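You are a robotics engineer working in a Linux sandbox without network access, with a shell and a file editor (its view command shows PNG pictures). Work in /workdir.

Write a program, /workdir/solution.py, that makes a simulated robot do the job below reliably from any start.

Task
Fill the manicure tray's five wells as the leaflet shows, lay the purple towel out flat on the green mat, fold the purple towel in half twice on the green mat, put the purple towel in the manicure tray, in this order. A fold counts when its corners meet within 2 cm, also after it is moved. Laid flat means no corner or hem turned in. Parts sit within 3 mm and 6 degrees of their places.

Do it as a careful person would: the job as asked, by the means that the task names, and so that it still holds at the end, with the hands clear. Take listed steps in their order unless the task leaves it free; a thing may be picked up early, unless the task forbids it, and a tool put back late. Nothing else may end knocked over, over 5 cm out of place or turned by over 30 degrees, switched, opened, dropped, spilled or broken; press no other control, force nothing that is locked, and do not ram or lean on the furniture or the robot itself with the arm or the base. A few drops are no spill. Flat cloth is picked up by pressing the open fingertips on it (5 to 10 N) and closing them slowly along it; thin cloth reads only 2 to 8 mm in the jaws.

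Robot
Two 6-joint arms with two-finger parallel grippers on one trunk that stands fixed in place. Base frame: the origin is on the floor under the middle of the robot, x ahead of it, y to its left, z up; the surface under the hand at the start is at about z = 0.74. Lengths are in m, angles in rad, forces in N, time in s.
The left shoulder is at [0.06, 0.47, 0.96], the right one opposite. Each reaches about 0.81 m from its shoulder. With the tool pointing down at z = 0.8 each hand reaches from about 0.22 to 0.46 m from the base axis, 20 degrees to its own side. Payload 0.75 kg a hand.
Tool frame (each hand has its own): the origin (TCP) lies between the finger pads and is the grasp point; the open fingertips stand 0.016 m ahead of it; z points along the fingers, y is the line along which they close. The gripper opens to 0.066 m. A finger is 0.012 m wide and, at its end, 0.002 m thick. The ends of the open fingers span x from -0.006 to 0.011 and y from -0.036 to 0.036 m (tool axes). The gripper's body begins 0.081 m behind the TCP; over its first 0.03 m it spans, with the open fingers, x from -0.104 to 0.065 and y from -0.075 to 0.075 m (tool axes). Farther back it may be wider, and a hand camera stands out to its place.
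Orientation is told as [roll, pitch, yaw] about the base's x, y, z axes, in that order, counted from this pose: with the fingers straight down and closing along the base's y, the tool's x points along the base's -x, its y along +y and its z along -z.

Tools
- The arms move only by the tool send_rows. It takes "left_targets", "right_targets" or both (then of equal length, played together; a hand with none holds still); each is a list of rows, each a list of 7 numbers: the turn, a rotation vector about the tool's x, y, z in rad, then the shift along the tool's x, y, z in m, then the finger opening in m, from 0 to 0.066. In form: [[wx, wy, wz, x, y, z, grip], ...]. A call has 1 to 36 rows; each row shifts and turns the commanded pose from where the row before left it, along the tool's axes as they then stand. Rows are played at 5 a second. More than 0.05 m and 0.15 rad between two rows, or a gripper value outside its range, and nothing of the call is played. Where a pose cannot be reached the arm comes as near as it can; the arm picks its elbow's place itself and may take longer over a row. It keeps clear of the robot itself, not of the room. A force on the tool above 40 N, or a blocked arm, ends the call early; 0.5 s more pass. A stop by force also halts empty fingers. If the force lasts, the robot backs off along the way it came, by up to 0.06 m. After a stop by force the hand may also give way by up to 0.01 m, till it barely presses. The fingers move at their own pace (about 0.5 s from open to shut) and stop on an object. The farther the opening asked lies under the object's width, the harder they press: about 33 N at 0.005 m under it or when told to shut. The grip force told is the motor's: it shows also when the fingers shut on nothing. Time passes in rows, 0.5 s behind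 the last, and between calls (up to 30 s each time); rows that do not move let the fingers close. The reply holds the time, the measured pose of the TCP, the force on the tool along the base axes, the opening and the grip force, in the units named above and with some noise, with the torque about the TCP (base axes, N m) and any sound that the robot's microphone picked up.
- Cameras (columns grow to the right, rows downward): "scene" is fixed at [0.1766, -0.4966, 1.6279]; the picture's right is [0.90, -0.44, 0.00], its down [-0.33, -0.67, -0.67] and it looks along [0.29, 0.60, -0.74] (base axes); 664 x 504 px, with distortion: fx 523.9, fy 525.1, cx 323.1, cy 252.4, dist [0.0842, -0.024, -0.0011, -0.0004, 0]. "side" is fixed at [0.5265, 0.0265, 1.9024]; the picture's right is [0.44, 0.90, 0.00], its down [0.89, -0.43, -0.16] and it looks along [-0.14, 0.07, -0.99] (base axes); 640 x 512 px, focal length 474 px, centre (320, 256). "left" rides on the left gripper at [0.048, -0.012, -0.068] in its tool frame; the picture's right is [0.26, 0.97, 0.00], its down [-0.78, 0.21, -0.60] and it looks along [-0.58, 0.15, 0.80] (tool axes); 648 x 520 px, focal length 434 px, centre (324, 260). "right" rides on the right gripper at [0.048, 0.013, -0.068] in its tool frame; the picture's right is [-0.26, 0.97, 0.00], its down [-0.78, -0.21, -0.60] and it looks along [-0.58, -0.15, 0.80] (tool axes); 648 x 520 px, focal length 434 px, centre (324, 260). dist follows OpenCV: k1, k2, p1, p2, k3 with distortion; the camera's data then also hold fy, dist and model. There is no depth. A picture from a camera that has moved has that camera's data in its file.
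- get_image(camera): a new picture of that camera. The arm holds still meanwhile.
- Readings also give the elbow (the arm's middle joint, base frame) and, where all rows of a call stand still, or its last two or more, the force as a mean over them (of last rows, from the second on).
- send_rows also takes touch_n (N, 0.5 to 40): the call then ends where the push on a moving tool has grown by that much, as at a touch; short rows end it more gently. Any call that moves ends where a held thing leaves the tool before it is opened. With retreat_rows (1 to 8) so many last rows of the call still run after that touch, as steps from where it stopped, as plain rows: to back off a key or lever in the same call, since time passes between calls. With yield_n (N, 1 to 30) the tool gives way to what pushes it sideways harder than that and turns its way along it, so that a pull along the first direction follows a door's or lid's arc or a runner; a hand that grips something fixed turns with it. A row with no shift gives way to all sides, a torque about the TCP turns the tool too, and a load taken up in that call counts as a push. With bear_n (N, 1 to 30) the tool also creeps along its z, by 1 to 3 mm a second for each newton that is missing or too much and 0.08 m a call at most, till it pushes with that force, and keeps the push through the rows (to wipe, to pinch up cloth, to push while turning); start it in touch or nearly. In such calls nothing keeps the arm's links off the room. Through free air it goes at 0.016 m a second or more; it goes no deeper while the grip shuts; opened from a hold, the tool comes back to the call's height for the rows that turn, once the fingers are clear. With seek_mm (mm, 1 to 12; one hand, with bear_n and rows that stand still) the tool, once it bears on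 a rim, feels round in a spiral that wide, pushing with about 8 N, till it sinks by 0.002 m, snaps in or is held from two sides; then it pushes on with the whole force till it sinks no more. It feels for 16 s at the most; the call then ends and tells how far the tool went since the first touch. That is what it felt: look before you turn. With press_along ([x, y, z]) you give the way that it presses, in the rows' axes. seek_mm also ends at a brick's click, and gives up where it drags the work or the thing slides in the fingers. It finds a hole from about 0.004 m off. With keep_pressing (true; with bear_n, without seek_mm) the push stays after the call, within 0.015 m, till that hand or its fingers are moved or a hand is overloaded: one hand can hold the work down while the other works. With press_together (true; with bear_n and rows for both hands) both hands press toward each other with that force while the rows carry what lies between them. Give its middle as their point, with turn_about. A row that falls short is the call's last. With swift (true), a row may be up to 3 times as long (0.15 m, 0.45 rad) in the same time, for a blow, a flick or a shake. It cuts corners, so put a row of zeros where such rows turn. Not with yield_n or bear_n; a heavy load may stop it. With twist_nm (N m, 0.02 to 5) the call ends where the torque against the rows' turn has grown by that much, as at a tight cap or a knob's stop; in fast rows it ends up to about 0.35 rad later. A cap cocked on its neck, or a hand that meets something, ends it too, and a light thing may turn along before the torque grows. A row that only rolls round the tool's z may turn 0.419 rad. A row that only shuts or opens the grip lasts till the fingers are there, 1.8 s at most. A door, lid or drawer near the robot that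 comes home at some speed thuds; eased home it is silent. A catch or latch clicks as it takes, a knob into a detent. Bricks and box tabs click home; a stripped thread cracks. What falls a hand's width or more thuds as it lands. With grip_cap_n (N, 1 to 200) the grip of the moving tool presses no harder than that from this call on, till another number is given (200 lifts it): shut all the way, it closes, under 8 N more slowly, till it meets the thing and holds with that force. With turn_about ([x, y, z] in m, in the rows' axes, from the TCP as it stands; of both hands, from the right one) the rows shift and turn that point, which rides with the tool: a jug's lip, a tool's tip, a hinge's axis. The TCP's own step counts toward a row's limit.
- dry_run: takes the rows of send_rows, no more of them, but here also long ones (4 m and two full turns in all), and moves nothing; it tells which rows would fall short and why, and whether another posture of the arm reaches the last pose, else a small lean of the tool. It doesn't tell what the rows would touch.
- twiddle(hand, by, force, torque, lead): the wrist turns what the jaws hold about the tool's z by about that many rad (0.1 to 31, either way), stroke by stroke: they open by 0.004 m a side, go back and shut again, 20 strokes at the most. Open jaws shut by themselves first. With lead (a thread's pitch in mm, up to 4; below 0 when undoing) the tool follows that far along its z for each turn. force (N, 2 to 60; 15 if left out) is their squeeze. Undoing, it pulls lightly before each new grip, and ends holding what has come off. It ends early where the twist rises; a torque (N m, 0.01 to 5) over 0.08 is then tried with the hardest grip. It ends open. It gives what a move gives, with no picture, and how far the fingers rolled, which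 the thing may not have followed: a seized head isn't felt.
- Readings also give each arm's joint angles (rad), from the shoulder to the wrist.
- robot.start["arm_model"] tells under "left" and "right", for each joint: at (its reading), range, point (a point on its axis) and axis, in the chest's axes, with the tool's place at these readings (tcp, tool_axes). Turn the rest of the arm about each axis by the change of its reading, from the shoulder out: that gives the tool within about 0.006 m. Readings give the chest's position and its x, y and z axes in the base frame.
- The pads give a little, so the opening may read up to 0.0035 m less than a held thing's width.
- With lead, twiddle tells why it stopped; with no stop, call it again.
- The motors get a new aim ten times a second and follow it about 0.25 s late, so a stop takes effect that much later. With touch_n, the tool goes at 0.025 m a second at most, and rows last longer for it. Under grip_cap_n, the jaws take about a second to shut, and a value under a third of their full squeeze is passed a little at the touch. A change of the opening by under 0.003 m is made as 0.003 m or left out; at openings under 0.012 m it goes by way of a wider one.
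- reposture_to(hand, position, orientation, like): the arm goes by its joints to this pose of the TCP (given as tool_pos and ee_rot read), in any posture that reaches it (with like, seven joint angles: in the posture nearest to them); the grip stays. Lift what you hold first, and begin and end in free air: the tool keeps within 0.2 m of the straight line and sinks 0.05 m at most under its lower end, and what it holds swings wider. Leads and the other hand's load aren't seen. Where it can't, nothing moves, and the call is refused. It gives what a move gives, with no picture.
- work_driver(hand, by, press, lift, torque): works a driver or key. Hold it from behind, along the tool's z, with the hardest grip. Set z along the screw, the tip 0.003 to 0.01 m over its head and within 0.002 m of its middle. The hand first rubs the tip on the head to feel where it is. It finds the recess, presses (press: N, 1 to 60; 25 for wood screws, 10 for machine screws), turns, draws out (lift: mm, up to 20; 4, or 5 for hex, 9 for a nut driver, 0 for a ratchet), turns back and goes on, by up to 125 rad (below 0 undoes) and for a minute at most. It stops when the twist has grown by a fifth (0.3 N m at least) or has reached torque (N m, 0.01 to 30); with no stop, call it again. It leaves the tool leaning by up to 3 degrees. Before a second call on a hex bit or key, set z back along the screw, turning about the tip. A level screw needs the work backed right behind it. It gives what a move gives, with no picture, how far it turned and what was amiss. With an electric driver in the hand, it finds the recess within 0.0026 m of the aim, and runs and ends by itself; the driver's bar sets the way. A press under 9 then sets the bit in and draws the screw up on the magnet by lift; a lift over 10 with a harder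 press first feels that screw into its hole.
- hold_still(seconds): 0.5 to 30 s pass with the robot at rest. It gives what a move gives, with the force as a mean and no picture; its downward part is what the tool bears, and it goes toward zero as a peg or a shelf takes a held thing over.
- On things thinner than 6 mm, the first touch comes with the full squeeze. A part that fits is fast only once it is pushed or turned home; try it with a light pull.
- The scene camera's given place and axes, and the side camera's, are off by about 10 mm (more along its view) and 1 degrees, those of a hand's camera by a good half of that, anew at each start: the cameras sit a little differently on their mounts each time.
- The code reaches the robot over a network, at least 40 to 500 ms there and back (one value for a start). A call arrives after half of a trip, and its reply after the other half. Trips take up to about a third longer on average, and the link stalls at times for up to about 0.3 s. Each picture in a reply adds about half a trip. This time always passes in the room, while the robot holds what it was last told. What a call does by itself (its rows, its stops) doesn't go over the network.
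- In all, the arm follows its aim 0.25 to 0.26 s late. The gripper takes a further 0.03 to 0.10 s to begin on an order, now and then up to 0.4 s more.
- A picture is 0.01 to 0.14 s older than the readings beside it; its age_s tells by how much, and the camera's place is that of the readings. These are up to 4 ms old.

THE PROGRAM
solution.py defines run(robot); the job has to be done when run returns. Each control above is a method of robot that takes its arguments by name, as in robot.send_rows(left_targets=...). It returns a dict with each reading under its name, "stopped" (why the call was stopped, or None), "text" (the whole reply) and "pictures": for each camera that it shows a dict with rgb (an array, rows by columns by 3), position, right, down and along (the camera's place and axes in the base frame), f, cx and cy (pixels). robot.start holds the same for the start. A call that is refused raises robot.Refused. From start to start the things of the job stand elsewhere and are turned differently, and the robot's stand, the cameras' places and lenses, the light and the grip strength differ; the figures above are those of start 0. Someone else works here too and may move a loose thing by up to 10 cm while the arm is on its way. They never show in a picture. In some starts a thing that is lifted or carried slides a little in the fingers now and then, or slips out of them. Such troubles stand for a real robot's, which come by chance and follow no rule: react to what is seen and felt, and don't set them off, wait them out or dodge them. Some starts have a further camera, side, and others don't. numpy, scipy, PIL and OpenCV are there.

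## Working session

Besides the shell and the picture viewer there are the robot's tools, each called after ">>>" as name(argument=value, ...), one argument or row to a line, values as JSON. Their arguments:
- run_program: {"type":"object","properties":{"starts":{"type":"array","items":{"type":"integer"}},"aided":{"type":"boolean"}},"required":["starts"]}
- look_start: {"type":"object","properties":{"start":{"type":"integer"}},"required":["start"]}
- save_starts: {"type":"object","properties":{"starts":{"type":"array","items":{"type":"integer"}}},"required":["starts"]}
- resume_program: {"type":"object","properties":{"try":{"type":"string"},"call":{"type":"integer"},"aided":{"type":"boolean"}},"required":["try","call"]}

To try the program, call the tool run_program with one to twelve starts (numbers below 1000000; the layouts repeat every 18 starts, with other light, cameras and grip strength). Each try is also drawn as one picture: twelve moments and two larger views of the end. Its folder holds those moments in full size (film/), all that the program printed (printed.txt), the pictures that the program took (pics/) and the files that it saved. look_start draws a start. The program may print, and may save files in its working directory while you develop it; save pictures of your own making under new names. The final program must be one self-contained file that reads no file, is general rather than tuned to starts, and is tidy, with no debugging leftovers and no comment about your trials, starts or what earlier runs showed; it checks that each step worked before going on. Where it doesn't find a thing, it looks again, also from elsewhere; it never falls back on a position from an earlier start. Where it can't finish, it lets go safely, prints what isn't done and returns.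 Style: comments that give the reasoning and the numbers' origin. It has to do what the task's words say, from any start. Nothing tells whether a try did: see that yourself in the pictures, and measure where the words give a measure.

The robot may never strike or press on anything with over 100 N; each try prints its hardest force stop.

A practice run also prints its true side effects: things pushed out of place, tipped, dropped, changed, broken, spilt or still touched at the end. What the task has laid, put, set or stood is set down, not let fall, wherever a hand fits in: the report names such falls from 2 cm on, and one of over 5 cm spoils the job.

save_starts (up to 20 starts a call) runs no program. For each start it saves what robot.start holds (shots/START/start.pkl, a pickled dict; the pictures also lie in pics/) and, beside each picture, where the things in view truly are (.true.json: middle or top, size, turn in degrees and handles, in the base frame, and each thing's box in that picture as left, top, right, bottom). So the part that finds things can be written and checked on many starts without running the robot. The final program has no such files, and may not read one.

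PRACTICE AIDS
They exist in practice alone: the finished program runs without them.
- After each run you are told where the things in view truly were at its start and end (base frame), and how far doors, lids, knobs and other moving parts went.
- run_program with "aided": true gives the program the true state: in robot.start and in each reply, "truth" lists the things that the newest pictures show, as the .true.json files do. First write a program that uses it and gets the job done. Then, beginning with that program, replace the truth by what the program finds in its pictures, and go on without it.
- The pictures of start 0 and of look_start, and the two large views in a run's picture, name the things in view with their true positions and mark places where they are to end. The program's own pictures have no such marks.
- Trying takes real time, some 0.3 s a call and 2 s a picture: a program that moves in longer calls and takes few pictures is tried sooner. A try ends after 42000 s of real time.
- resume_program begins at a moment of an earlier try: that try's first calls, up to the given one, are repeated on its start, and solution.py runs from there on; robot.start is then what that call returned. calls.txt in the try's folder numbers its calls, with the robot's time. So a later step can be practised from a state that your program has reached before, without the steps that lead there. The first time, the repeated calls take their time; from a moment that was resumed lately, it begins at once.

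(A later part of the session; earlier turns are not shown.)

```bash
cd /workdir && cat src/d_rig.py src/j_job.py; cat exp/dbg.py exp/e15.py mk.sh
```

```text
# ======================================================================================
# Moving the arms
# ======================================================================================

OTHER = {"left": "right", "right": "left"}


class Setback(Exception):
    """A step went wrong in a way that a fresh look and a new attempt may mend."""


class Failure(Exception):
    """The job cannot be finished."""


def box_points(low, high, spacing):
    """Points that cover the surface of a box."""
    axes = [np.linspace(a, b, max(2, int(round((b - a) / spacing)) + 1)) for a, b in zip(low, high)]
    points = np.stack(np.meshgrid(*axes), axis=-1).reshape(-1, 3)
    return points[np.any((points == low) | (points == high), axis=1)]


def finger_points():
    points = []
    for z in (0.016, 0.010, 0.003, -0.005, -0.014, -0.024, -0.034, -0.045, -0.057, -0.07):
        x0, x1, y0, y1 = (np.interp(-z, -FINGER[:, 0], FINGER[:, i]) for i in range(1, 5))
        points += [[x, y, z] for x in np.linspace(x0, x1, 2 + int((x1 - x0) / 0.011)) for y in (y0, y1)]
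    return np.array(points)


# The rigid parts of a hand in its tool frame, measured in the other hand's pictures:
# rail, motor and wrist, the bracket on one side, the camera on the other.
HAND_BOXES = (((-0.025, -0.075, -0.105), (0.025, 0.075, -0.081)), ((-0.035, -0.035, -0.235), (0.035, 0.035, -0.105)),
              ((-0.106, -0.028, -0.148), (-0.05, 0.028, -0.103)), ((0.04, -0.025, -0.092), (0.066, 0.025, -0.068)))
HAND_POINTS = np.vstack([box_points(low, high, 0.024) for low, high in HAND_BOXES])
FINGER_POINTS = finger_points()


def jaw_points(width):
    one = FINGER_POINTS + [0, width / 2, 0]
    return np.vstack([one, one * [1, -1, 1]])


def arm_points(side, tool):
    """Points on the hand, without its fingers, and on the forearm's underside and flanks."""
    q = joints_for(side, tool)
    elbow = SHOULDER[side] + turn_z(MIRROR[side] * q[0]) @ turn([0, q[1], 0]) @ UPPER_ARM
    spine = np.linspace(tool.outer([0, 0, -HAND]), elbow, 10)[:7]
    flank = 0.04 * at_height(left_of(outward(side, elbow)), 0.0)
    return np.vstack([tool.outer(HAND_POINTS), spine - 0.035 * UP, spine + flank, spine - flank])


def box_distance(points, low, high):
    beyond = np.maximum(np.asarray(low) - points, points - np.asarray(high))
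    return norm(np.maximum(beyond, 0)) + np.minimum(beyond.max(axis=-1), 0)


class Rig:
    """The robot, driven by true tool poses in the table's frame."""

    def __init__(self, robot):
        self.robot, self.reply = robot, robot.start
        self.cal = Calibration(robot.start)
        self.fixed_cameras = [name for name in robot.start["pictures"] if name not in SHOULDER]
        self.command = {side: read_pose(self.reply, side) for side in SHOULDER}   # rows count from this
        self.aim = dict(self.command)                          # where each tool is meant to be
        self.trim = {side: np.zeros(6) for side in SHOULDER}   # extra command that overcomes friction
        self.grip = {side: OPEN for side in SHOULDER}
        self.adrift = set()                                    # arms whose command is only guessed
        self.gains = {}

    # ---- sensing ----

    def tool(self, side):
        return self.cal.true_tool(side, read_pose(self.reply, side), read_joints(self.reply, side))

    def width(self, side):
        return self.reply[side + "_width"]

    def look(self, camera, picture=None):
        picture = picture or self.robot.get_image(camera=camera)["pictures"][camera]
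        view = View(camera, picture, self.gains.get(camera))
        self.gains[camera] = view.gains
        if camera in SHOULDER:
            view.joints = read_joints(self.reply, camera)
            self.hide_fingers(view, self.width(camera))
        view.pose, view.tray = self.cal.camera_pose(view), self.cal.frame("tray")
        for side in SHOULDER.keys() - {camera}:
            self._hide_arm(view, side)
        return view

    def hide_fingers(self, view, width):
        for sign in (-1, 1):
            for i in range(4):
                corners = view.project(finger_corners(FINGER[i:i + 2], width, sign), self.cal.mount[view.camera])
                view.hidden |= grown(hull_mask(view.shape, corners), 3 if i == 0 else 8)

    def _hide_arm(self, view, side):
        tool = self.tool(side)
        joints = joint_frames(side, read_joints(self.reply, side))[0]
        cube = box_points([-0.045] * 3, [0.045] * 3, 1)
        solids = [tool.outer(box_points(low, high, 1)) for low, high in HAND_BOXES]
        solids += [tool.outer(finger_corners(FINGER, self.width(side), sign)) for sign in (-1, 1)]
        solids += [np.vstack([cube + joints[i], cube + joints[i + 1]]) for i in (1, 2)]
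        mask = np.zeros(view.shape, bool)
        for solid in solids:
            if view.pose.inner(solid)[:, 2].min() > 0.03:
                mask |= hull_mask(view.shape, view.project(solid))
        view.hidden |= grown(mask, 3)

    # ---- moving ----

    def follow(self, paths, step=0.03, grips=None, rest=0, **options):
        """Take one or both tools through their lists of poses, in step with each other.

        `step` is the most metres per row, `grips` the openings to reach evenly on the way,
        and `rest` the number of still rows at the end.
        """
        for side in paths:
            if read_joints(self.reply, side)[2] < 0.2:   # the elbow is bent the wrong way
                self.adrift.add(side)
                self.refresh_command(side)
        lines = {side: [self.command[side]] + [
            within_reach(side, self.cal.reading_for(side, pose).nudged(self.trim[side])) for pose in path]
            for side, path in paths.items()}
        # Rows that each leg needs; a row may turn by 0.15 rad at the most.
        legs = np.max([[max(norm(b.p - a.p) / step, norm(a.twist_to(b)[:3]) / min(0.14, 8 * step), 1e-6)
                        for a, b in zip(line, line[1:])] for line in lines.values()], axis=0)
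        stops = np.r_[0, np.cumsum(legs)]
        count = int(np.ceil(stops[-1]))
        progress = np.interp(np.linspace(0, stops[-1], count + 1), stops, np.arange(len(stops)))
        rows = {}
        for side, line in lines.items():
            poses = [line[int(s)].blend(line[min(int(s) + 1, len(line) - 1)], s % 1) for s in progress]
            poses[1:-1] = [drawn_in(side, pose) for pose in poses[1:-1]]
            openings = np.interp(progress[1:], [0, len(line) - 1], [self.grip[side], {**self.grip, **(grips or {})}[side]])
            moves = [a.inv() @ b for a, b in zip(poses, poses[1:])]
            rows[side] = [[*turn_of(move.R), *move.p, opening] for move, opening in zip(moves, openings)]
            rows[side] += [[0.0] * 6 + [openings[-1]]] * rest
            self.command[side], self.aim[side] = line[-1], paths[side][-1]
        self._play(rows, options)

    def set_jaws(self, openings, **options):
        """Run each named hand's jaws through its list of openings; the arms hold still."""
        self._play({side: [[0.0] * 6 + [opening] for opening in series] for side, series in openings.items()}, options)

    def _play(self, rows, options):
        for first in range(0, len(next(iter(rows.values()))), 36):   # a call takes 36 rows at the most
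            targets = {side + "_targets": np.array(part[first:first + 36], float).tolist() for side, part in rows.items()}
            self.reply = self.robot.send_rows(**targets, **options)
            self.grip.update({side: targets[side + "_targets"][-1][6] for side in rows})
            short = [key for key in self.reply if "out of reach" in key]
            if self.reply["stopped"] or short:
                for side in rows:
                    self.command[side], self.aim[side] = read_pose(self.reply, side), self.tool(side)
                    self.trim[side][:] = 0
                    self.adrift.add(side)
                if self.reply["stopped"]:
                    raise Setback(f"the move was stopped: {self.reply['stopped']}")

    def move(self, side, pose, step=0.03, **options):
        self.follow({side: [pose]}, step, **options)

    def refresh_command(self, side):
        """After a stop, make the commanded pose known again by naming it outright."""
        if side in self.adrift:
            self.adrift.discard(side)
            pose = within_reach(side, self.command[side])
            try:
                self.reply = self.robot.reposture_to(
                    hand=side, position=pose.p.tolist(), like=np.insert(joints_for(side, pose), 2, 0.0).tolist(),
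                    orientation=Rotation.from_matrix(pose.R @ DOWN_POSE).as_euler("xyz").tolist())
                self.command[side] = pose
            except self.robot.Refused:
                pass   # the guess is good to a centimetre, which the trim makes up for

    def miss(self, side):
        """The twist from where the tool is to where it is meant to be."""
        return self.tool(side).twist_to(self.aim[side])

    def retrim(self, side, gain=0.85):
        """Lean the command against the soft joints' lag, for the moves that follow."""
        limit = np.r_[[0.06] * 3, [0.025] * 3]
        self.trim[side] = np.clip(self.trim[side] + gain * self.miss(side), -limit, limit)

    def creep(self, goals, shares, step=0.02):
        """Go straight to the goals in stages, and trim after each.

        Friction holds a joint back by the same amount as long as it keeps its direction,
        so what one stage measures is right for the next.
        """
        starts = dict(self.aim)
        for share in shares:
            self.follow({side: [starts[side].blend(goal, share)] for side, goal in goals.items()}, step)
            for side in goals:
                self.retrim(side)


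# ======================================================================================
# The job
# ======================================================================================

def run(robot):
    troubles = (Setback, Failure, robot.Refused)
    bench = Bench(Rig(robot))
    worker = filling = Filling(bench)
    undone = "filling the wells, and laying out, folding and putting away the towel"
    try:
        filling.run()
        undone = "laying out, folding and putting away the towel"
        worker = Towel(bench)
        worker.run()
        worker, undone = filling, "keeping the parts in their wells"
        for part in PARTS:   # the towel passed close by them
            filling.seat(part)
        print("Done: the wells are filled, and the towel lies folded in the tray.")
    except troubles as trouble:
        print(f"Not done: {undone} ({trouble}).")
        with contextlib.suppress(*troubles):
            worker.put_down()
    with contextlib.suppress(*troubles):
        bench.travel({side: bench.hub(side) for side in SHOULDER})

# ---- development only ----
import pickle, time, traceback
np.set_printoptions(precision=1, suppress=True, linewidth=200)
LOG=[]; TRUTH={}; T0=time.time()
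def T_up(r):
    for t in r.get('truth') or []: TRUTH[t['name']+('T' if 'top' in t else '')]=t
class Spy:
    def __init__(s,robot): s._r=robot; s.start=robot.start; s.Refused=robot.Refused; s.n=0; s.t=0; T_up(robot.start)
    def __getattr__(s,name):
        def f(**kw):
            s.n+=1; r=getattr(s._r,name)(**kw); T_up(r); s.t=r.get('t',s.t)
            if name=='get_image': s.pic=r['pictures'][kw['camera']]
            ex={k:r[k] for k in r if k not in s.start and 'allow' not in k and 'mean' not in k and k not in('taken','truth','stops so far')}
            if ex or r['stopped']: note('!!',name,r['stopped'],ex)
            return r
        return f
SPY=None
import builtins
NOTES=[]
def note(*a): NOTES.append(' '.join(map(str,(f'[{SPY.n} {SPY.t:.0f}s v{len(LOG)}]',)+a)))
def print(*a,**k): note('##',*a)
_look=Rig.look
def look(self,camera,picture=None):
    v=_look(self,camera,picture); p=dict(picture or SPY.pic)
    p['rgb']=cv2.imencode('.png',p['rgb'])[1]
    v.idx=len(LOG); e=dict(n=SPY.n,cam=camera,pic=p,truth=dict(TRUTH),x=self.cal.x.copy(),slot=self.cal.slot,tools={k:(self.tool(k).p,self.tool(k).R,self.width(k)) for k in SHOULDER})
    LOG.append(e); v.entry=e; LIVE.add(v)
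    return v
import weakref
LIVE=weakref.WeakSet()
cv2.setNumThreads(1)
View.__del__=lambda v:hasattr(v,"entry") and freeze(v)
def freeze(v): v.entry.update(pose=(v.pose.p,v.pose.R),gains=v.gains,hidden=np.packbits(v.hidden),joints=v.joints)
Rig.look=look
def dump():
    for v in LIVE: freeze(v)
    pickle.dump(LOG,open('log.pkl','wb'))
def spied(f):
    def run(robot):
        global SPY
        SPY=Spy(robot)
        try: f(SPY)
        except Exception: note(traceback.format_exc()[-900:]);builtins.print(traceback.format_exc()[-200:])
        dump(); note('end real',round(time.time()-T0),'cpu',round(time.process_time()),'MB',__import__('resource').getrusage(0).ru_maxrss//1000);open('notes.txt','w').write('\n'.join(NOTES)+'\n');builtins.print(NOTES[-1])
    return run
NM=dict(zip(PARTS,['remover bottle','nail buffer block','cuticle cream jar','red polish bottle','pink polish bottle']))
def true_pose(b,part):
    if NM[part] not in TRUTH: return None
    W=b.mat@Pose(at_height(TRUTH['green matT']['top'],.74),np.eye(3)).inv();t=TRUTH[NM[part]]
    return W@Pose(t['centre'],turn_z(np.radians(t['yaw']-90))),t['tilt']
def vs_truth(b,part,pose):
    t=true_pose(b,part)
    if t is None: return ''
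    return 'err',(pose.outer(UP*part.height/2)-t[0].p)*1000,'yaw %.0f'%np.degrees(wrap(heading(pose.R[:,0])-heading(t[0].R[:,0]),np.pi/2 if part.square else 2*np.pi)),'tilt %.0f/%s'%(np.degrees(np.arccos(min(1,pose.R[2,2]))),t[1])
def hook(cls,name,after=None,before=None):
    f=getattr(cls,name)
    def g(self,*a,**k):
        if before: before(self,*a)
        r=f(self,*a,**k)
        if after: after(self,r,*a)
        return r
    setattr(cls,name,g)
_fp=fit_part;LAST=[0]
def fit_part(views,part,guesses,modes):
    pose,c=_fp(views,part,guesses,modes);LAST[0]=round(float(c),2)
    for v in views: v.entry['fit']=(PARTS.index(part),pose.p,pose.R,c,guesses[0].p,guesses[0].R,np.array(modes))
    return pose,c
hook(Filling,'locate',lambda s,r,p:note('locate',p.name,r.p*1000,LAST,*vs_truth(s.bench,p,r)))
hook(Filling,'plan',lambda s,r,*a:note('plan',r[0],'lean',LEANS[r[1][1]],r[2].p*1000))
hook(Filling,'expect',lambda s,r,k,*a:note('expect',LAST,'miss',s.rig.miss(k)*1000))
hook(Filling,'measure_hold',lambda s,r,k,*a:note('hold',LAST,'w %.1f'%(s.rig.width(k)*1000),s.bench.loads[k][1].p*1000,'miss',s.rig.miss(k)*1000,*vs_truth(s.bench,s.bench.loads[k][0],r)))
hook(Filling,'release',before=lambda s,k,p:note('release miss',s.rig.miss(k)*1000,'tray',s.rig.cal.x[s.rig.cal.slot['tray']]*1000))
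hook(Bench,'sweep',before=lambda s:note('sweep'))
def _mv(s,r,paths,step=0.03,*a):
    if step<=0.01 and VERB: note('   miss',*[s.miss(k)*1000 for k in paths])
VERB=[1]
hook(Rig,'follow',_mv)
def _tr(s,r,views):
    W=s.mat@Pose(at_height(TRUTH['green matT']['top'],.74),np.eye(3)).inv() if TRUTH else None
    for v in views: v.entry['x']=s.cal.x.copy()
    if W and VERB:
        t=W.inv()@s.tray;tt=TRUTH['manicure tray'];note('   reg',r,'tray err',(t.p-tt['centre'])[:2]*1000,'%.1f'%(np.degrees(heading(t.R[:,0]))-tt['yaw']),tt['centre'])
hook(Bench,'register',_tr)
import os,glob
def _enc(o):
    if isinstance(o,Pose): return ('P',o.p,o.R)
    if isinstance(o,Part): return ('Q',PARTS.index(o))
    if isinstance(o,dict): return ('D',[(_enc(k),_enc(v)) for k,v in o.items()])
    return ('V',o)
def _dec(o):
    return Pose(o[1],o[2]) if o[0]=='P' else PARTS[o[1]] if o[0]=='Q' else {_dec(k):_dec(v) for k,v in o[1]} if o[0]=='D' else o[1]
def ckpt(b,tag,**extra):
    g=b.rig
    d=dict(tag=tag,t=SPY.t,q=np.r_[g.reply['left_joint angles'],g.reply['right_joint angles']],cal=_enc(vars(g.cal)),places=_enc(b.places),extra=_enc(extra),truth=dict(TRUTH),reply={k:v for k,v in g.reply.items() if k!='pictures'},
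           rig=_enc({k:v for k,v in vars(g).items() if k not in('robot','reply','cal')}))
    pickle.dump(d,open(f'ckpt_{SPY.n}.pkl','wb'));note('CKPT',tag)
def restore(robot):
    s=robot.start;best=None
    C=[pickle.load(open(f,'rb')) for f in glob.glob('/workdir/runs/*/ckpt_*.pkl')] if not EMB else pickle.loads(__import__('base64').b64decode(EMB))
    q=np.r_[s['left_joint angles'],s['right_joint angles']] if 'left_joint angles' in s else None
    d=min(C,key=lambda d:abs(d['t']-s['t'])*.01+(0 if q is None else norm(d['q']-q)))
    note('restored',d['tag'],d['t'],s['t'],None if q is None else norm(d['q']-q))
    g=Rig.__new__(Rig);vars(g).update(_dec(d['rig']));g.robot=robot;g.reply=d['reply'];g.cal=Calibration.__new__(Calibration);vars(g.cal).update(_dec(d['cal']))
    b=Bench(g);b.places=_dec(d['places']);TRUTH.update({**d['truth'],**TRUTH})
    return b,d['tag'],_dec(d['extra'])
EMB=None
def tw():
    t=TRUTH.get('purple towel')
    return '' if not t else ' '.join(','.join('%d'%round(x*1000-(740 if i==2 else 0)) for i,x in enumerate(c)) for c in t['own_corners'])+' open %s top %d'%(t['lies_open'],t['top_z']*1000-740)
SPYPICS=[1]
def _spy(s,tag,sides):
    if SPYPICS:
        for k in sides: s.rig.look(k)
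    note('  ',tag,*['%s w%.1f f%.0f miss%s F%s'%(k[0],s.rig.width(k)*1000,s.rig.reply[k+'_finger_force'],s.rig.miss(k)[3:]*1000,s.rig.reply[k+'_contact_force']) for k in sides],tw())
Hands.spy=_spy
def _fpr(s,r,views,*a):
    for v in views: v.entry['pts']=[(at_height(s.outline[::2],MAT_Z+.002),(0,255,255))]
    note('footprint %.4f'%s.area,*['%d,%d:%d'%(*(c[0]*1000),np.degrees(c[2])) for c in s.corners()[:7]],'|',tw())
hook(Footprint,'__init__',_fpr)
hook(Towel,'hang',lambda s,r,k:note('hang',k,'L %.3f'%r,'nip',s.rig.tool(k).outer(NIP)*1000-[0,0,740],tw()))
hook(Towel,'free_hem',lambda s,r,f:note('free_hem',r and ({k:p.wide.p*1000 for k,p in r[0].items()},r[1:])))
hook(Towel,'lies_flat',lambda s,r,f:note('flat?',r,*(f.quad()*1000),cdist(f.quad(),f.outline).min(1)*1000))
_fc=find_corners
def find_corners(views,frame):
    r=_fc(views,frame);note('corners',*[','.join('%d'%round(x) for x in (frame.inner(p)+[0,0,frame.p[2]-.74])*1000) for p in r])
    for v in views: v.entry.update(insp=((frame.p[:2],towards(heading(frame.R[:,0])+.85)),frame.p[2]))
    return r
hook(Towel,'loose_corners',lambda s,r,k,c:note('RESULT      measured %.1f'%(pdist(r).max()*1000)))
hook(Footprint,'oblong',before=lambda s,z,p:note('oblong',norm(s.quad()-np.roll(s.quad(),-1,0))*1000,'gap',np.percentile(hull_gap(s.outline,s.quad()),[0,100])*1000))
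hook(Bench,'tray_in_place',lambda s,r,v:r or note('tray NOT in place'))
for _n in ('fold_lengthwise','fold_across','even_out','stow'):
    hook(Towel,_n,before=lambda s,q,*a,_n=_n:(note('quad',*(q*1000)),ckpt(s.bench,_n,q=(q,*a) if a else q)))
hook(Towel,'open_out',before=lambda s,f:ckpt(s.bench,'open_out',at=f.middle))
hook(Towel,'spread',before=lambda s,*a:ckpt(s.bench,'spread',at=s.last_seen))
def _spy(s,tag,sides):
    if tag in SPYPICS:
        for k in sides: s.rig.look(k)
    note('  ',tag,*['%s w%.1f nip%s miss%s'%(k[0],s.rig.width(k)*1000,(s.rig.tool(k).outer(NIP)*1000-[0,0,740]).round().astype(int),(s.rig.miss(k)[3:]*1000).round().astype(int)) for k in sides],tw() if tag in SPYPICS else '')
Hands.spy=_spy
SPYPICS=['up','laid','high','draped']

def truthc(b):
    W=b.mat@Pose(at_height(TRUTH['green matT']['top'],.74),np.eye(3)).inv()
    return W.outer(np.array(TRUTH['purple towel']['own_corners']))
ORDER=[None]
def result(t,tag,q=None):
    if 'purple towel' not in TRUTH: return
    C=truthc(t.bench)*1000
    if tag=='fold1':
        F=ORDER[0]; o=np.argsort(F[:,1]); r,l=o[:2],o[2:]
        r=r[np.argsort(-F[r,0])]; l=l[np.argsort(F[l,0])]; ORDER.append(np.r_[r,l]); TRUTH['order']=ORDER[-1]
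    C=C[TRUTH['order']]
    ax=np.array(axes_of(q))
    if norm(q[1]-q[0])>norm(q[3]-q[0]): ax=ax[::-1]
    D=(C[:,:2]-np.array(q[0])*1000)@ax.T
    f=lambda v:','.join('%d'%round(x) for x in v)
    note('RESULT',tag,'A',f(D[0]-D[1]),'B',f(D[3]-D[2]),*(['B-A',f((D[2]+D[3]-D[0]-D[1])/2),'SPREAD %.0f'%cdist(D,D).max()] if tag!='fold1' else []),'|',*[f(np.r_[d,c[2]-740]) for d,c in zip(D,C)],'|',*[f((p-q[0])@ax.T*1000) for p in q[1:]],'turn %.0f'%np.degrees(heading(ax[0])))
hook(Towel,'fold_lengthwise',lambda s,r,q:result(s,'fold1',r),lambda s,q:TRUTH and ORDER.__setitem__(0,truthc(s.bench)))
hook(Towel,'fold_across',lambda s,r,q:result(s,'fold2',r))
hook(Towel,'lay_packet',lambda s,r,c,w:result(s,'stow' if c[1]>.3 else 'even',r))
def _hand(s,q):
    if 'purple towel' in TRUTH:
        C=truthc(s.bench);note('RESULT hand %+d'%np.sign(np.cross(C[1]-C[0],C[2]-C[1])[2]))
hook(Towel,'fold_lengthwise',before=_hand)
hook(Towel,'swing_packet',lambda s,r,*a:note('   w %.1f'%(s.rig.width('left')*1000)))
ATTEMPTS=4
_run=run
@spied
def run(robot):
    VERB.clear()
    if robot.start['t']<1: return _run(robot)
    b,tag,ex=restore(robot);t=Towel(b);exec(PRE)
    S=['fold_lengthwise','fold_across','even_out','stow']
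    if tag in S:
        q=ex['q']
        for n in S[S.index(tag):]: q=getattr(t,n)(*(q if n=='stow' else [q]))
    else:
        t.last_seen=np.array(ex['at']);t.run()
    f=Filling(b)
    for p in PARTS: f.seat(p)
SPYPICS=[]
PRE=""
#!/bin/sh
cd /workdir; cat src/*.py exp/dbg.py exp/$1.py > solution.py; python3 -c "exec(open('solution.py').read())"; date
```

```bash
cd /workdir && ls exp runs | tr '\n' ' '; echo; for r in runs/03[5-9]_* runs/04[0-2]_*; do echo == $r; grep -h 'RESULT\|VARIANT\|restored' $r/notes.txt | cut -c1-150 | head -8; done
```

```text
exp: base.py cal1.pkl cal1.py cal2.py col.py dbg.py e1.py e10.py e11.py e12.py e13.py e14.py e15.py e16.py e2.py e3.py e4.py e5.py e6.py e7.py e8.py e9.py f2.py fing.py fing2.py go.py grip.py hold.py hold2.py hold3.py hold4.py lag.py loc.py mock.py poses2.pkl poses6.pkl prof.py r1.py r2.py rect.py rect2.npy rect6.npy t1.py t2.py t3.py t4.py t5.py t6.py t7.py t8.py w.py w1.py w2.py w3.py w4.py w5.py w6.py wall.py wedge.py  runs: 002_start0 003_start1 003_start2 003_start4 003_start6 004_start0 005_start15 005_start3 005_start9 006_start0 006_start3 006_start9 007_start0 007_start3 007_start9 008_start0 008_start1 008_start10 008_start12 008_start13 008_start15 008_start16 008_start3 008_start4 008_start5 008_start8 008_start9 009_start8 010_start13 010_start15 010_start3 010_start4 010_start5 010_start9 011_start5 012_start5 013_start5 014_start5 015_start18 015_start20 015_start21 015_start25 015_start27 015_start29 015_start31 016_start5 017_start5 018_start5 019_start5 020_start5 021_start5 022_start5 023_start5 024_start5 025_start5 026_start5 027_start5 028_start5 029_start5 030_start5 031_start5 032_start5 033_start5 034_start5 035_start5 036_start5 037_start5 038_start5 039_start5 040_start5 041_start5 042_start5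 043_start18 043_start19 043_start20 043_start24 043_start27 043_start31 043_start33 044_start27 045_start31 046_start27 047_start31 048_start27 049_start27 050_start27 051_start27 052_start27 053_start27 054_start20 054_start22 054_start23 054_start26 054_start30 054_start31 054_start35 055_start31 056_start31 057_start27 058_start27 059_start22 060_start31 061_start31 062_start31 063_start31 064_start31 065_start11 065_start14 065_start17 065_start28 065_start32 065_start34 065_start7 066_start36 066_start37 066_start38 066_start39 066_start40 066_start41 066_start42 
== runs/035_start5
[0 0s v0] restored lay1 577.8 578.4 0.0
[27 636s v11] RESULT fold1 356,334,9 363,-59,9 375,-85,12 351,308,13 open 0.51 top 24
[46 678s v15] RESULT fold2 spread 28 [ 6  1 22] [-8 13  8] [  1 -14  13] [ 1  1 16] turn 6
[66 721s v20] RESULT stow spread 27 [ 5  0 22] [-3 14  6] [  0 -13   8] [-2  0 15] turn 2
== runs/036_start5
[0 0s v0] restored lay1 577.8 578.4 0.0
[27 636s v11] RESULT fold1 361,330,8 371,-62,8 377,-82,16 352,312,11 open 0.52 top 20
[46 678s v15] RESULT fold2 spread 21 [ 5 -2 27] [-3 12  8] [ 0 -9 12] [-2 -2 17] turn 3
[66 721s v20] RESULT stow spread 26 [ 2 -8 21] [ 2 18  6] [-2 -6  7] [-3 -4 13] turn 2
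== runs/037_start5
[0 0s v0] restored lay1 577.8 578.4 0.0
[26 633s v11] RESULT fold1 349,331,9 357,-63,9 351,-69,18 349,323,13 open 0.51 top 18
[45 673s v15] RESULT fold2 spread 23 [ 2  7 28] [-3  6  8] [-9  0 16] [ 11 -12  23] turn 0
[65 713s v20] RESULT stow spread 27 [ 2  1 24] [ 0 11  6] [-13   0  11] [ 11 -13  16] turn 0
== runs/038_start5
[0 0s v0] restored lay1 577.8 578.4 0.0
[26 631s v11] RESULT fold1 353,328,9 360,-65,10 352,-68,17 352,324,14 open 0.5 top 29
[45 671s v15] RESULT fold2 spread 24 [ 3  6 25] [-1  5  9] [-9  3 15] [  8 -13  19] turn 2
[65 714s v20] RESULT stow spread 27 [ 2  1 26] [-4 11  7] [-8  1 14] [ 11 -13  12] turn 1
== runs/039_start5
[0 0s v0] restored lay1 577.8 578.4 0.0
[26 635s v11] RESULT fold1 367,337,10 359,-56,7 353,-69,19 351,323,10 open 0.51 top 22
== runs/040_start5
[0 0s v0] restored lay1 577.8 578.4 0.0
[29 638s v13] RESULT fold1 354,331,10 361,-62,10 378,-84,15 350,308,13 open 0.52 top 26
== runs/041_start5
[0 0s v0] restored lay1 577.8 578.4 0.0
[27 635s v11] RESULT fold1 350,333,10 359,-61,7 355,-76,17 347,318,12 open 0.51 top 28
== runs/042_start5
[0 0s v0] restored lay1 577.8 578.4 0.0
[37 651s v18] RESULT fold1 A -1,0 B -22,14 | -1,0,6 0,0,16 20,379,14 -2,393,10 | 144,1 145,385 0,389 turn 1
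[71 720s v29] RESULT fold2 A 0,0 B -26,0 B-A 24,0 SPREAD 37 | -3,0,6 -3,0,17 34,-1,37 8,0,30 | 141,-3 151,193 -10,189 turn 1
[98 782s v36] RESULT stow A -1,7 B -48,-1 B-A 28,-6 SPREAD 53 | -12,0,9 -11,-7,17 41,-8,34 -7,-9,25 | turn -3
```

```bash
cd /workdir && cat exp/f2.py; FROM=43 python3 - < exp/f2.py | tail -70
```

```text
import re,glob,os,numpy as np
for d in sorted(glob.glob('runs/*')):
    if d[5:8]<os.environ.get('FROM','065') or not os.path.exists(d+'/notes.txt'): continue
    L=open(d+'/notes.txt').read().split('\n');on=0
    for l in L:
        if 'RESULT hand' in l: hand=l.split()[-1]
        if 'RESULT fold1' in l: f1=re.search(r'A (\S+) B (\S+)',l).groups()
        if 'CKPT fold_across' in l: on=1;W={};hi=None;n=l.split()[0][1:]
        if on:
            m=re.search(r'   (down|shut|up|high|laid) l w(\S+) nip\[(.*?)\] miss\[(.*?)\]',l)
            if m: W[m[1]]=(m[2],np.array(m[3].split(),int),m[4].split())
            if 'footprint' in l:
                C=np.array([c.split(',') for c in l.split('|')[1].split()[:4]],int)
                if hi is None: hi=C;o=np.argsort(C[:,2])[2:]
                last=C
            if 'oblong' in l:
                on=0;o=o[np.argsort(last[o,2])];a=[i for i in range(4) if i not in o]
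                print(d[5:].replace('start',''),n,hand,'f1',*f1,'w',*[W[k][0] for k in('shut','up','high','laid')],'down z',W['down'][1][2],'x',W['down'][1][0],'hiB',hi[o[1]]-hi[o[0]],'nip-B2',W['high'][1]-hi[o[0]],'B',(last[o[1]]-last[o[0]])[:2],'B2-A',(last[o[0]]-last[a].mean(0))[:2].round().astype(int),'z',last[o,2])
```

```bash
cd /workdir && for r in runs/03[5-9]_* runs/04[0-2]_*; do echo "== $r"; ls $r | tr '\n' ' '; echo; awk '/^def tw\(\)/{f=1} f' $r/solution.py | tail -32 | cut -c1-220 | md5sum; done; echo; tail -45 runs/037_start5/solution.py | cut -c1-240
```

```text
== runs/035_start5
calls.txt ckpt_27.pkl ckpt_46.pkl film.png log.pkl notes.txt printed.txt solution.py 
2c467c13efb8f0b1b292c352aca31af3  -
== runs/036_start5
calls.txt ckpt_27.pkl ckpt_46.pkl film.png log.pkl notes.txt printed.txt solution.py 
2c467c13efb8f0b1b292c352aca31af3  -
== runs/037_start5
calls.txt ckpt_26.pkl ckpt_45.pkl film.png log.pkl notes.txt printed.txt solution.py 
2c467c13efb8f0b1b292c352aca31af3  -
== runs/038_start5
calls.txt ckpt_26.pkl ckpt_45.pkl film.png log.pkl notes.txt printed.txt solution.py 
2c467c13efb8f0b1b292c352aca31af3  -
== runs/039_start5
calls.txt ckpt_26.pkl film.png log.pkl notes.txt printed.txt solution.py 
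2c467c13efb8f0b1b292c352aca31af3  -
== runs/040_start5
calls.txt ckpt_29.pkl film.png log.pkl notes.txt printed.txt solution.py 
2c467c13efb8f0b1b292c352aca31af3  -
== runs/041_start5
calls.txt ckpt_27.pkl film.png log.pkl notes.txt printed.txt solution.py 
2c467c13efb8f0b1b292c352aca31af3  -
== runs/042_start5
calls.txt ckpt_37.pkl ckpt_71.pkl ckpt_8.pkl film.png log.pkl notes.txt printed.txt solution.py 
e17a310c639ac0eb6bb1ff78f4a041b0  -

    C=[pickle.load(open(f,'rb')) for f in glob.glob('/workdir/runs/*/ckpt_*.pkl')] if not EMB else pickle.loads(__import__('base64').b64decode(EMB))
    q=np.r_[s['left_joint angles'],s['right_joint angles']] if 'left_joint angles' in s else None
    d=min(C,key=lambda d:abs(d['t']-s['t'])*.01+(0 if q is None else norm(d['q']-q)))
    note('restored',d['tag'],d['t'],s['t'],None if q is None else norm(d['q']-q))
    g=Rig.__new__(Rig);vars(g).update(_dec(d['rig']));g.robot=robot;g.reply=d['reply'];g.cal=Calibration.__new__(Calibration);vars(g.cal).update(_dec(d['cal']))
    b=Bench(g);b.places=_dec(d['places']);TRUTH.update({**d['truth'],**TRUTH})
    return b,d['tag'],_dec(d['extra'])
EMB=None
def tw():
    t=TRUTH.get('purple towel')
    return '' if not t else ' '.join(','.join('%d'%round(x*1000-(740 if i==2 else 0)) for i,x in enumerate(c)) for c in t['own_corners'])+' open %s top %d'%(t['lies_open'],t['top_z']*1000-740)
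SPYPICS=[1]
def _spy(s,tag,sides):
    if SPYPICS:
        for k in sides: s.rig.look(k)
    note('  ',tag,*['%s w%.1f f%.0f miss%s F%s'%(k[0],s.rig.width(k)*1000,s.rig.reply[k+'_finger_force'],s.rig.miss(k)[3:]*1000,s.rig.reply[k+'_contact_force']) for k in sides],tw())
Hands.spy=_spy
def _fpr(s,r,views,*a):
    for v in views: v.entry['pts']=[(at_height(s.outline[::2],MAT_Z+.002),(0,255,255))]
    note('footprint %.4f'%s.area,*['%d,%d:%d'%(*(c[0]*1000),np.degrees(c[2])) for c in s.corners()[:7]],'|',tw())
hook(Footprint,'__init__',_fpr)
hook(Towel,'hang',lambda s,r,k:note('hang',k,'L %.3f'%r,'nip',s.rig.tool(k).outer(NIP)*1000-[0,0,740],tw()))
hook(Towel,'free_hem',lambda s,r,f:note('free_hem',r and ({k:p[2].p*1000 for k,p in r[0].items()},r[1:])))
hook(Towel,'lies_flat',lambda s,r,f:note('flat?',r,*(f.quad()*1000),cdist(f.quad(),f.outline).min(1)*1000))
hook(Towel,'inspect',lambda s,r,c,z:(note('inspect',{k:v[0]*1000 for k,v in c.items()},tw()),[v.entry.update(insp=(c[k],z)) for k in r for v in r[k]]))
for _n in ('fold_lengthwise','fold_across','stow'):
    hook(Towel,_n,before=lambda s,q,_n=_n:(note('quad',*(q*1000)),ckpt(s.bench,_n,q=q)))
hook(Towel,'open_out',before=lambda s,f:ckpt(s.bench,'open_out',at=f.middle))
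hook(Towel,'spread',before=lambda s,*a:ckpt(s.bench,'spread',at=s.last_seen))
def _spy(s,tag,sides):
    if tag in SPYPICS:
        for k in sides: s.rig.look(k)
    note('  ',tag,*['%s w%.1f nip%s miss%s'%(k[0],s.rig.width(k)*1000,(s.rig.tool(k).outer(NIP)*1000-[0,0,740]).round().astype(int),(s.rig.miss(k)[3:]*1000).round().astype(int)) for k in sides],tw() if tag in SPYPICS else '')
Hands.spy=_spy
SPYPICS=['up','laid','high','draped']
exec(open('/workdir/exp/r2.py').read())
SPYPICS=['laid']
def variant():
    n=int(open('/workdir/variant').read());open('/workdir/variant','w').write(str(n+1));note('variant',n);return n
@spied
def run(robot):
    VERB.clear()
    b,tag,ex=restore(robot);t=Towel(b)
    q=ex['q'] if 'q' in ex and tag!='lay1' else t.see(np.array(TRUTH['purple towel']['own_corners'])[:,:2],.45).quad();note('quad',*(q*1000))
    exec(open('/workdir/exp/go.py').read(),{**globals(),**locals()})
```

```bash
cd /workdir && for r in runs/03[5-9]_* runs/04[0-2]_*; do echo "== $r"; grep -v hold $r/notes.txt | head -14 | cut -c1-230; done
```

```text
== runs/035_start5
[0 0s v0] restored lay1 577.8 578.4 0.0
[5 584s v4] footprint 0.1154 636,-91:45 641,299:92 342,-83:95 360,309:99 | 642,308,6 634,-80,15 342,-85,11 360,313,6 open 0.98 top 16
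[8 591s v6] footprint 0.1152 639,301:94 342,-81:98 362,309:102 631,-73:113 | 642,308,6 634,-80,15 342,-85,11 360,313,6 open 0.98 top 16
[8 591s v6] quad [340. -84.] [633.9 -79.9] [642.4 299.3] [359.8 311.5]
[8 591s v6] variant 0
[12 602s v6]    down l w46.3 nip[504 282   7] miss[ -2  -1 -12] r w47.9 nip[492 -54   6] miss[ -4  -3 -13] 
[13 604s v6]    shut l w4.6 nip[508 280   7] miss[ -6   1 -12] r w4.8 nip[492 -51   6] miss[ -4  -6 -14] 
[14 606s v6]    up l w4.4 nip[495 281  29] miss[ 6  0 18] r w4.7 nip[481 -61  23] miss[ 7  3 25] 
[16 611s v7]    hung l w4.3 nip[254 302 179] r w4.6 nip[254 -35 167] 280,337,51 279,-49,42 221,-75,62 261,312,50 open 0.13 top 190
[18 618s v7]    open l w22.4 nip[479 304  17] miss[ 5 -2  6] r w22.6 nip[480 -36  14] miss[4 2 9] 
[23 626s v9] footprint 0.0583 493,321:97 358,331:100 505,-51:103 378,-83:114 | 356,334,9 363,-59,9 375,-85,12 351,308,13 open 0.51 top 24
[27 636s v11] footprint 0.0579 489,323:99 358,331:100 503,-49:106 374,-83:112 | 356,334,9 363,-59,9 375,-85,12 351,308,13 open 0.51 top 24
[27 636s v11] RESULT fold1 356,334,9 363,-59,9 375,-85,12 351,308,13 open 0.51 top 24
[27 636s v11] CKPT f2
== runs/036_start5
[0 0s v0] restored lay1 577.8 578.4 0.0
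[5 584s v4] footprint 0.1153 636,-89:51 639,301:94 362,311:98 342,-81:99 | 642,308,6 634,-80,15 342,-85,11 360,313,6 open 0.98 top 16
[8 592s v6] footprint 0.1152 639,303:90 342,-81:99 364,311:101 633,-73:106 | 642,308,6 634,-80,15 342,-85,11 360,313,6 open 0.98 top 16
[8 592s v6] quad [340.  -83.6] [634.  -79.6] [642.5 298.1] [360.2 311.5]
[8 592s v6] variant 1
[12 601s v6]    down l w47.7 nip[508 279   8] miss[ -6   1 -12] r w47.8 nip[492 -53   6] miss[ -4  -3 -13] 
[13 604s v6]    shut l w4.5 nip[509 278   7] miss[ -7   1 -12] r w4.4 nip[494 -51   6] miss[ -5  -6 -14] 
[14 606s v6]    up l w4.3 nip[493 280  28] miss[ 8  0 20] r w4.3 nip[481 -58  23] miss[ 7  1 24] 
[16 610s v7]    hung l w4.2 nip[253 301 179] r w4.2 nip[253 -34 167] 297,336,57 289,-53,43 198,-66,63 248,315,57 open 0.19 top 191
[18 618s v7]    open l w22.1 nip[479 302  17] miss[ 5 -1  6] r w22.2 nip[480 -35  15] miss[4 2 8] 
[23 626s v9] footprint 0.0574 495,321:96 513,-51:102 362,325:110 378,-77:111 | 361,330,8 371,-62,8 377,-82,16 352,312,11 open 0.52 top 20
[27 636s v11] footprint 0.0572 495,321:89 378,-79:107 511,-51:108 362,325:110 | 361,330,8 371,-62,8 377,-82,16 352,312,11 open 0.52 top 20
[27 636s v11] RESULT fold1 361,330,8 371,-62,8 377,-82,16 352,312,11 open 0.52 top 20
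[27 636s v11] CKPT f2
== runs/037_start5
[0 0s v0] restored lay1 577.8 578.4 0.0
[5 584s v4] footprint 0.1153 635,-93:44 639,301:94 342,-81:100 362,309:102 | 642,308,6 634,-80,15 342,-85,11 360,313,6 open 0.98 top 16
[8 592s v6] footprint 0.1152 639,301:94 342,-81:99 362,309:101 633,-73:109 | 642,308,6 634,-80,15 342,-85,11 360,313,6 open 0.98 top 16
[8 592s v6] quad [340.  -83.6] [633.8 -80. ] [642.3 299.9] [360.1 311.5]
[8 592s v6] variant 0
[12 604s v6]    down l w39.1 nip[504 285   7] miss[ -2   1 -12] r w39.8 nip[492 -56   6] miss[ -4  -5 -14] 
[13 606s v6]    shut l w4.8 nip[507 283   7] miss[ -5   2 -12] r w4.2 nip[493 -56   6] miss[ -5  -5 -14] 
[14 608s v6]    up l w4.2 nip[496 287  32] miss[ 6 -1 15] r w4.1 nip[481 -67  22] miss[ 7  5 25] 
[16 613s v7]    hung l w4.1 nip[254 307 179] r w4.0 nip[252 -41 167] 272,335,46 283,-55,37 216,-61,39 245,327,48 open 0.14 top 190
[18 621s v7]    open l w22.1 nip[476 308  19] miss[ 8 -1  4] r w21.9 nip[479 -41  13] miss[ 4  2 10] 
[23 628s v9] footprint 0.0578 493,327:77 497,-57:98 350,327:103 354,-65:106 | 349,331,9 357,-63,9 351,-69,18 349,323,13 open 0.51 top 18
[26 633s v11] footprint 0.0578 489,327:86 493,-59:95 350,327:102 354,-65:106 | 349,331,9 357,-63,9 351,-69,18 349,323,13 open 0.51 top 18
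[26 633s v11] RESULT fold1 349,331,9 357,-63,9 351,-69,18 349,323,13 open 0.51 top 18
[26 633s v11] CKPT f2
== runs/038_start5
[0 0s v0] restored lay1 577.8 578.4 0.0
[5 584s v4] footprint 0.1153 636,-89:52 637,303:94 340,-81:95 362,309:103 | 642,308,6 634,-80,15 342,-85,11 360,313,6 open 0.98 top 16
[8 591s v6] footprint 0.1151 639,303:90 342,-81:99 362,309:102 631,-73:111 | 642,308,6 634,-80,15 342,-85,11 360,313,6 open 0.98 top 16
[8 591s v6] quad [340.  -83.6] [633.7 -79.7] [642.6 299.5] [359.6 311.4]
[8 591s v6] variant 1
[12 601s v6]    down l w40.2 nip[505 283   7] miss[ -3   2 -12] r w38.9 nip[491 -58   6] miss[ -3  -3 -13] 
[13 604s v6]    shut l w3.9 nip[508 282   7] miss[ -5   3 -12] r w3.8 nip[493 -56   6] miss[ -5  -5 -14] 
[14 605s v6]    up l w3.8 nip[493 287  31] miss[ 8 -2 17] r w3.7 nip[479 -68  19] miss[ 9  6 28] 
[16 610s v7]    hung l w3.5 nip[253 307 181] r w3.6 nip[254 -40 169] 258,332,47 288,-56,41 250,-62,35 246,330,50 open 0.11 top 192
[18 619s v7]    open l w21.6 nip[477 307  19] miss[ 7 -1  4] r w21.6 nip[480 -41  15] miss[4 3 8] 
[23 626s v9] footprint 0.0589 497,333:67 497,-57:104 354,-63:106 354,323:106 | 353,328,9 360,-65,10 352,-68,17 352,324,14 open 0.5 top 29
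[26 631s v11] footprint 0.0574 493,327:87 485,-59:90 354,325:103 354,-63:106 | 353,328,9 360,-65,10 352,-68,17 352,324,14 open 0.5 top 29
[26 631s v11] RESULT fold1 353,328,9 360,-65,10 352,-68,17 352,324,14 open 0.5 top 29
[26 631s v11] CKPT f2
== runs/039_start5
[0 0s v0] restored lay1 577.8 578.4 0.0
[5 584s v4] footprint 0.1153 636,-91:44 639,303:90 342,-81:100 362,309:102 | 642,308,6 634,-80,15 342,-85,11 360,313,6 open 0.98 top 16
[8 591s v6] footprint 0.1151 639,303:90 342,-81:100 362,309:102 629,-75:111 | 642,308,6 634,-80,15 342,-85,11 360,313,6 open 0.98 top 16
[8 591s v6] quad [340.  -83.5] [634.  -79.3] [642.3 299.5] [359.8 311.7]
[8 591s v6] variant 0
[12 601s v6]    down l w48.5 nip[504 280   7] miss[ -2   1 -12] r w48.9 nip[492 -52   6] miss[ -3  -4 -14] 
[13 608s v6]    shut l w6.7 nip[507 278   7] miss[ -5   2 -12] r w4.3 nip[491 -47   6] miss[ -2  -9 -14] 
[14 609s v6]    up l w4.2 nip[496 282  30] miss[ 5 -1 17] r w4.2 nip[478 -61  19] miss[10  4 29] 
[16 614s v7]    hung l w4.1 nip[252 301 180] r w4.1 nip[254 -36 166] 265,342,60 278,-48,36 222,-61,37 243,328,48 open 0.12 top 191
[18 622s v7]    open l w22.1 nip[478 301  19] miss[5 1 4] r w22.0 nip[480 -36  12] miss[ 3  3 11] 
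[23 630s v9] footprint 0.0609 505,343:52 499,-55:102 356,-65:102 368,335:122 | 367,337,10 359,-56,7 353,-69,19 351,323,10 open 0.51 top 22
[26 635s v11] footprint 0.0582 493,325:90 495,-57:98 356,-65:102 368,335:124 352,321:129 | 367,337,10 359,-56,7 353,-69,19 351,323,10 open 0.51 top 22
[26 635s v11] RESULT fold1 367,337,10 359,-56,7 353,-69,19 351,323,10 open 0.51 top 22
[26 635s v11] CKPT f2
== runs/040_start5
[0 0s v0] restored lay1 577.8 578.4 0.0
[5 584s v4] footprint 0.1153 636,-91:45 639,301:94 362,311:97 342,-81:100 | 642,308,6 634,-80,15 342,-85,11 360,313,6 open 0.98 top 16
[8 590s v6] footprint 0.1151 639,301:94 342,-81:98 364,311:101 631,-73:113 | 642,308,6 634,-80,15 342,-85,11 360,313,6 open 0.98 top 16
[8 590s v6] quad [340.  -83.7] [633.9 -79.6] [642.4 298.3] [359.9 311.5]
[8 590s v6] variant 1
[12 601s v6]    down l w48.4 nip[503 279   7] miss[ -2   1 -12] r w47.8 nip[492 -52   6] miss[ -4  -5 -14] 
[13 608s v6]    shut l w6.1 nip[507 278   7] miss[ -5   2 -12] r w4.6 nip[494 -50   6] miss[ -6  -6 -13] 
[14 609s v6]    up l w4.1 nip[496 279  31] miss[ 5  1 16] r w4.4 nip[478 -61  20] miss[ 9  4 28] 
[16 614s v7]    hung l w4.0 nip[251 301 180] r w4.3 nip[254 -35 167] 263,336,47 272,-55,37 236,-75,61 244,314,46 open 0.12 top 191
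[18 622s v7]    open l w22.0 nip[478 300  18] miss[5 1 5] r w22.3 nip[479 -34  14] miss[4 1 9] 
[23 629s v9] footprint 0.0597 500,335:61 507,-55:96 356,327:100 384,-81:127 356,-53:140 | 354,331,10 361,-62,10 378,-84,15 350,308,13 open 0.52 top 26
[26 634s v11] footprint 0.0583 491,323:91 358,329:100 503,-53:106 384,-81:127 356,-51:139 | 354,331,10 361,-62,10 378,-84,15 350,308,13 open 0.52 top 26
[29 638s v13] footprint 0.0583 491,323:92 356,327:101 503,-53:104 384,-81:127 356,-49:140 | 354,331,10 361,-62,10 378,-84,15 350,308,13 open 0.52 top 26
[29 638s v13] RESULT fold1 354,331,10 361,-62,10 378,-84,15 350,308,13 open 0.52 top 26
== runs/041_start5
[0 0s v0] restored lay1 577.8 578.4 0.0
[5 584s v4] footprint 0.1155 635,-93:46 641,301:88 342,-81:98 364,311:101 | 642,308,6 634,-80,15 342,-85,11 360,313,6 open 0.98 top 16
[8 591s v6] footprint 0.1152 639,303:91 342,-81:99 364,311:101 633,-73:109 | 642,308,6 634,-80,15 342,-85,11 360,313,6 open 0.98 top 16
[8 591s v6] quad [340.  -83.7] [634.  -79.9] [642.7 299.3] [360.2 311.7]
[8 591s v6] variant 2
[12 600s v6]    down l w36.3 nip[508 281   7] miss[ -6   0 -12] r w34.8 nip[492 -53   6] miss[ -3  -3 -14] 
[13 602s v6]    shut l w4.5 nip[510 281   8] miss[ -7   0 -12] r w4.0 nip[494 -52   6] miss[ -5  -5 -14] 
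[14 604s v6]    up l w4.3 nip[495 281  30] miss[ 6  0 17] r w3.9 nip[479 -60  22] miss[ 9  3 25] 
[16 608s v7]    hung l w4.2 nip[253 301 178] r w3.9 nip[253 -35 168] 266,335,44 265,-53,45 227,-73,49 256,317,42 open 0.17 top 185
[18 617s v7]    open l w22.2 nip[477 302  17] miss[6 0 6] r w21.8 nip[479 -35  15] miss[4 2 8] 
[23 625s v9] footprint 0.0589 485,325:98 350,329:99 356,-71:107 493,-55:121 | 350,333,10 359,-61,7 355,-76,17 347,318,12 open 0.51 top 28
[27 635s v11] footprint 0.0581 352,331:99 493,-55:104 356,-71:107 479,323:110 | 350,333,10 359,-61,7 355,-76,17 347,318,12 open 0.51 top 28
[27 635s v11] RESULT fold1 350,333,10 359,-61,7 355,-76,17 347,318,12 open 0.51 top 28
[27 635s v11] CKPT f2
== runs/042_start5
[0 0s v0] restored lay1 577.8 578.4 0.0
[5 583s v4] footprint 0.1143 340,-69:70 629,-85:96 360,309:100 635,305:105 412,-85:109 | 642,308,6 634,-80,15 342,-85,11 360,313,6 open 0.98 top 16
[8 592s v6] footprint 0.1154 342,-81:99 637,305:100 362,309:102 631,-73:113 | 642,308,6 634,-80,15 342,-85,11 360,313,6 open 0.98 top 16
[8 592s v6] flat? True [340.  -83.8] [634.  -79.4] [643.7 310.4] [359.9 311.6] [3.2 5.7 7.8 3.2]
[8 592s v6] quad [340.  -83.8] [634.  -79.4] [643.7 310.4] [359.9 311.6]
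[8 592s v6] CKPT fold_lengthwise
[12 601s v6]    down r w34.8 nip[494 -53   6] miss[ -4  -3 -13] l w36.3 nip[506 285   7] miss[ -3   1 -12] 
[13 607s v6]    shut r w6.7 nip[496 -53   6] miss[ -7  -3 -14] l w4.6 nip[508 285   7] miss[ -6   1 -12] 
[14 609s v6]    up r w4.0 nip[479 -60  21] miss[ 9  3 26] l w4.1 nip[491 287  28] miss[10 -1 19] 
[17 614s v8]    hung l w4.1 nip[243 304 175] miss[1 0 3] r w3.9 nip[242 -38 163] miss[ 2  1 15] 263,330,37 259,-54,33 208,-61,47 251,307,63 open 0.15 top 188
[19 622s v8]    open l w21.9 nip[477 302  19] miss[6 2 4] r w21.8 nip[481 -39  14] miss[3 3 9] 
[24 630s v10] footprint 0.0575 354,-71:91 491,317:91 352,317:98 495,-63:109 | 350,323,10 359,-70,6 360,-70,16 372,309,14 open 0.51 top 29
[28 640s v12] footprint 0.0564 491,317:87 352,315:98 358,-69:99 495,-63:107 | 350,323,10 359,-70,6 360,-70,16 372,309,14 open 0.51 top 29
[37 651s v18] inspect {'right': array([357.1, -70.6]), 'left': array([349.6, 318. ])} 350,323,10 359,-70,6 360,-70,16 372,309,14 open 0.51 top 29
```

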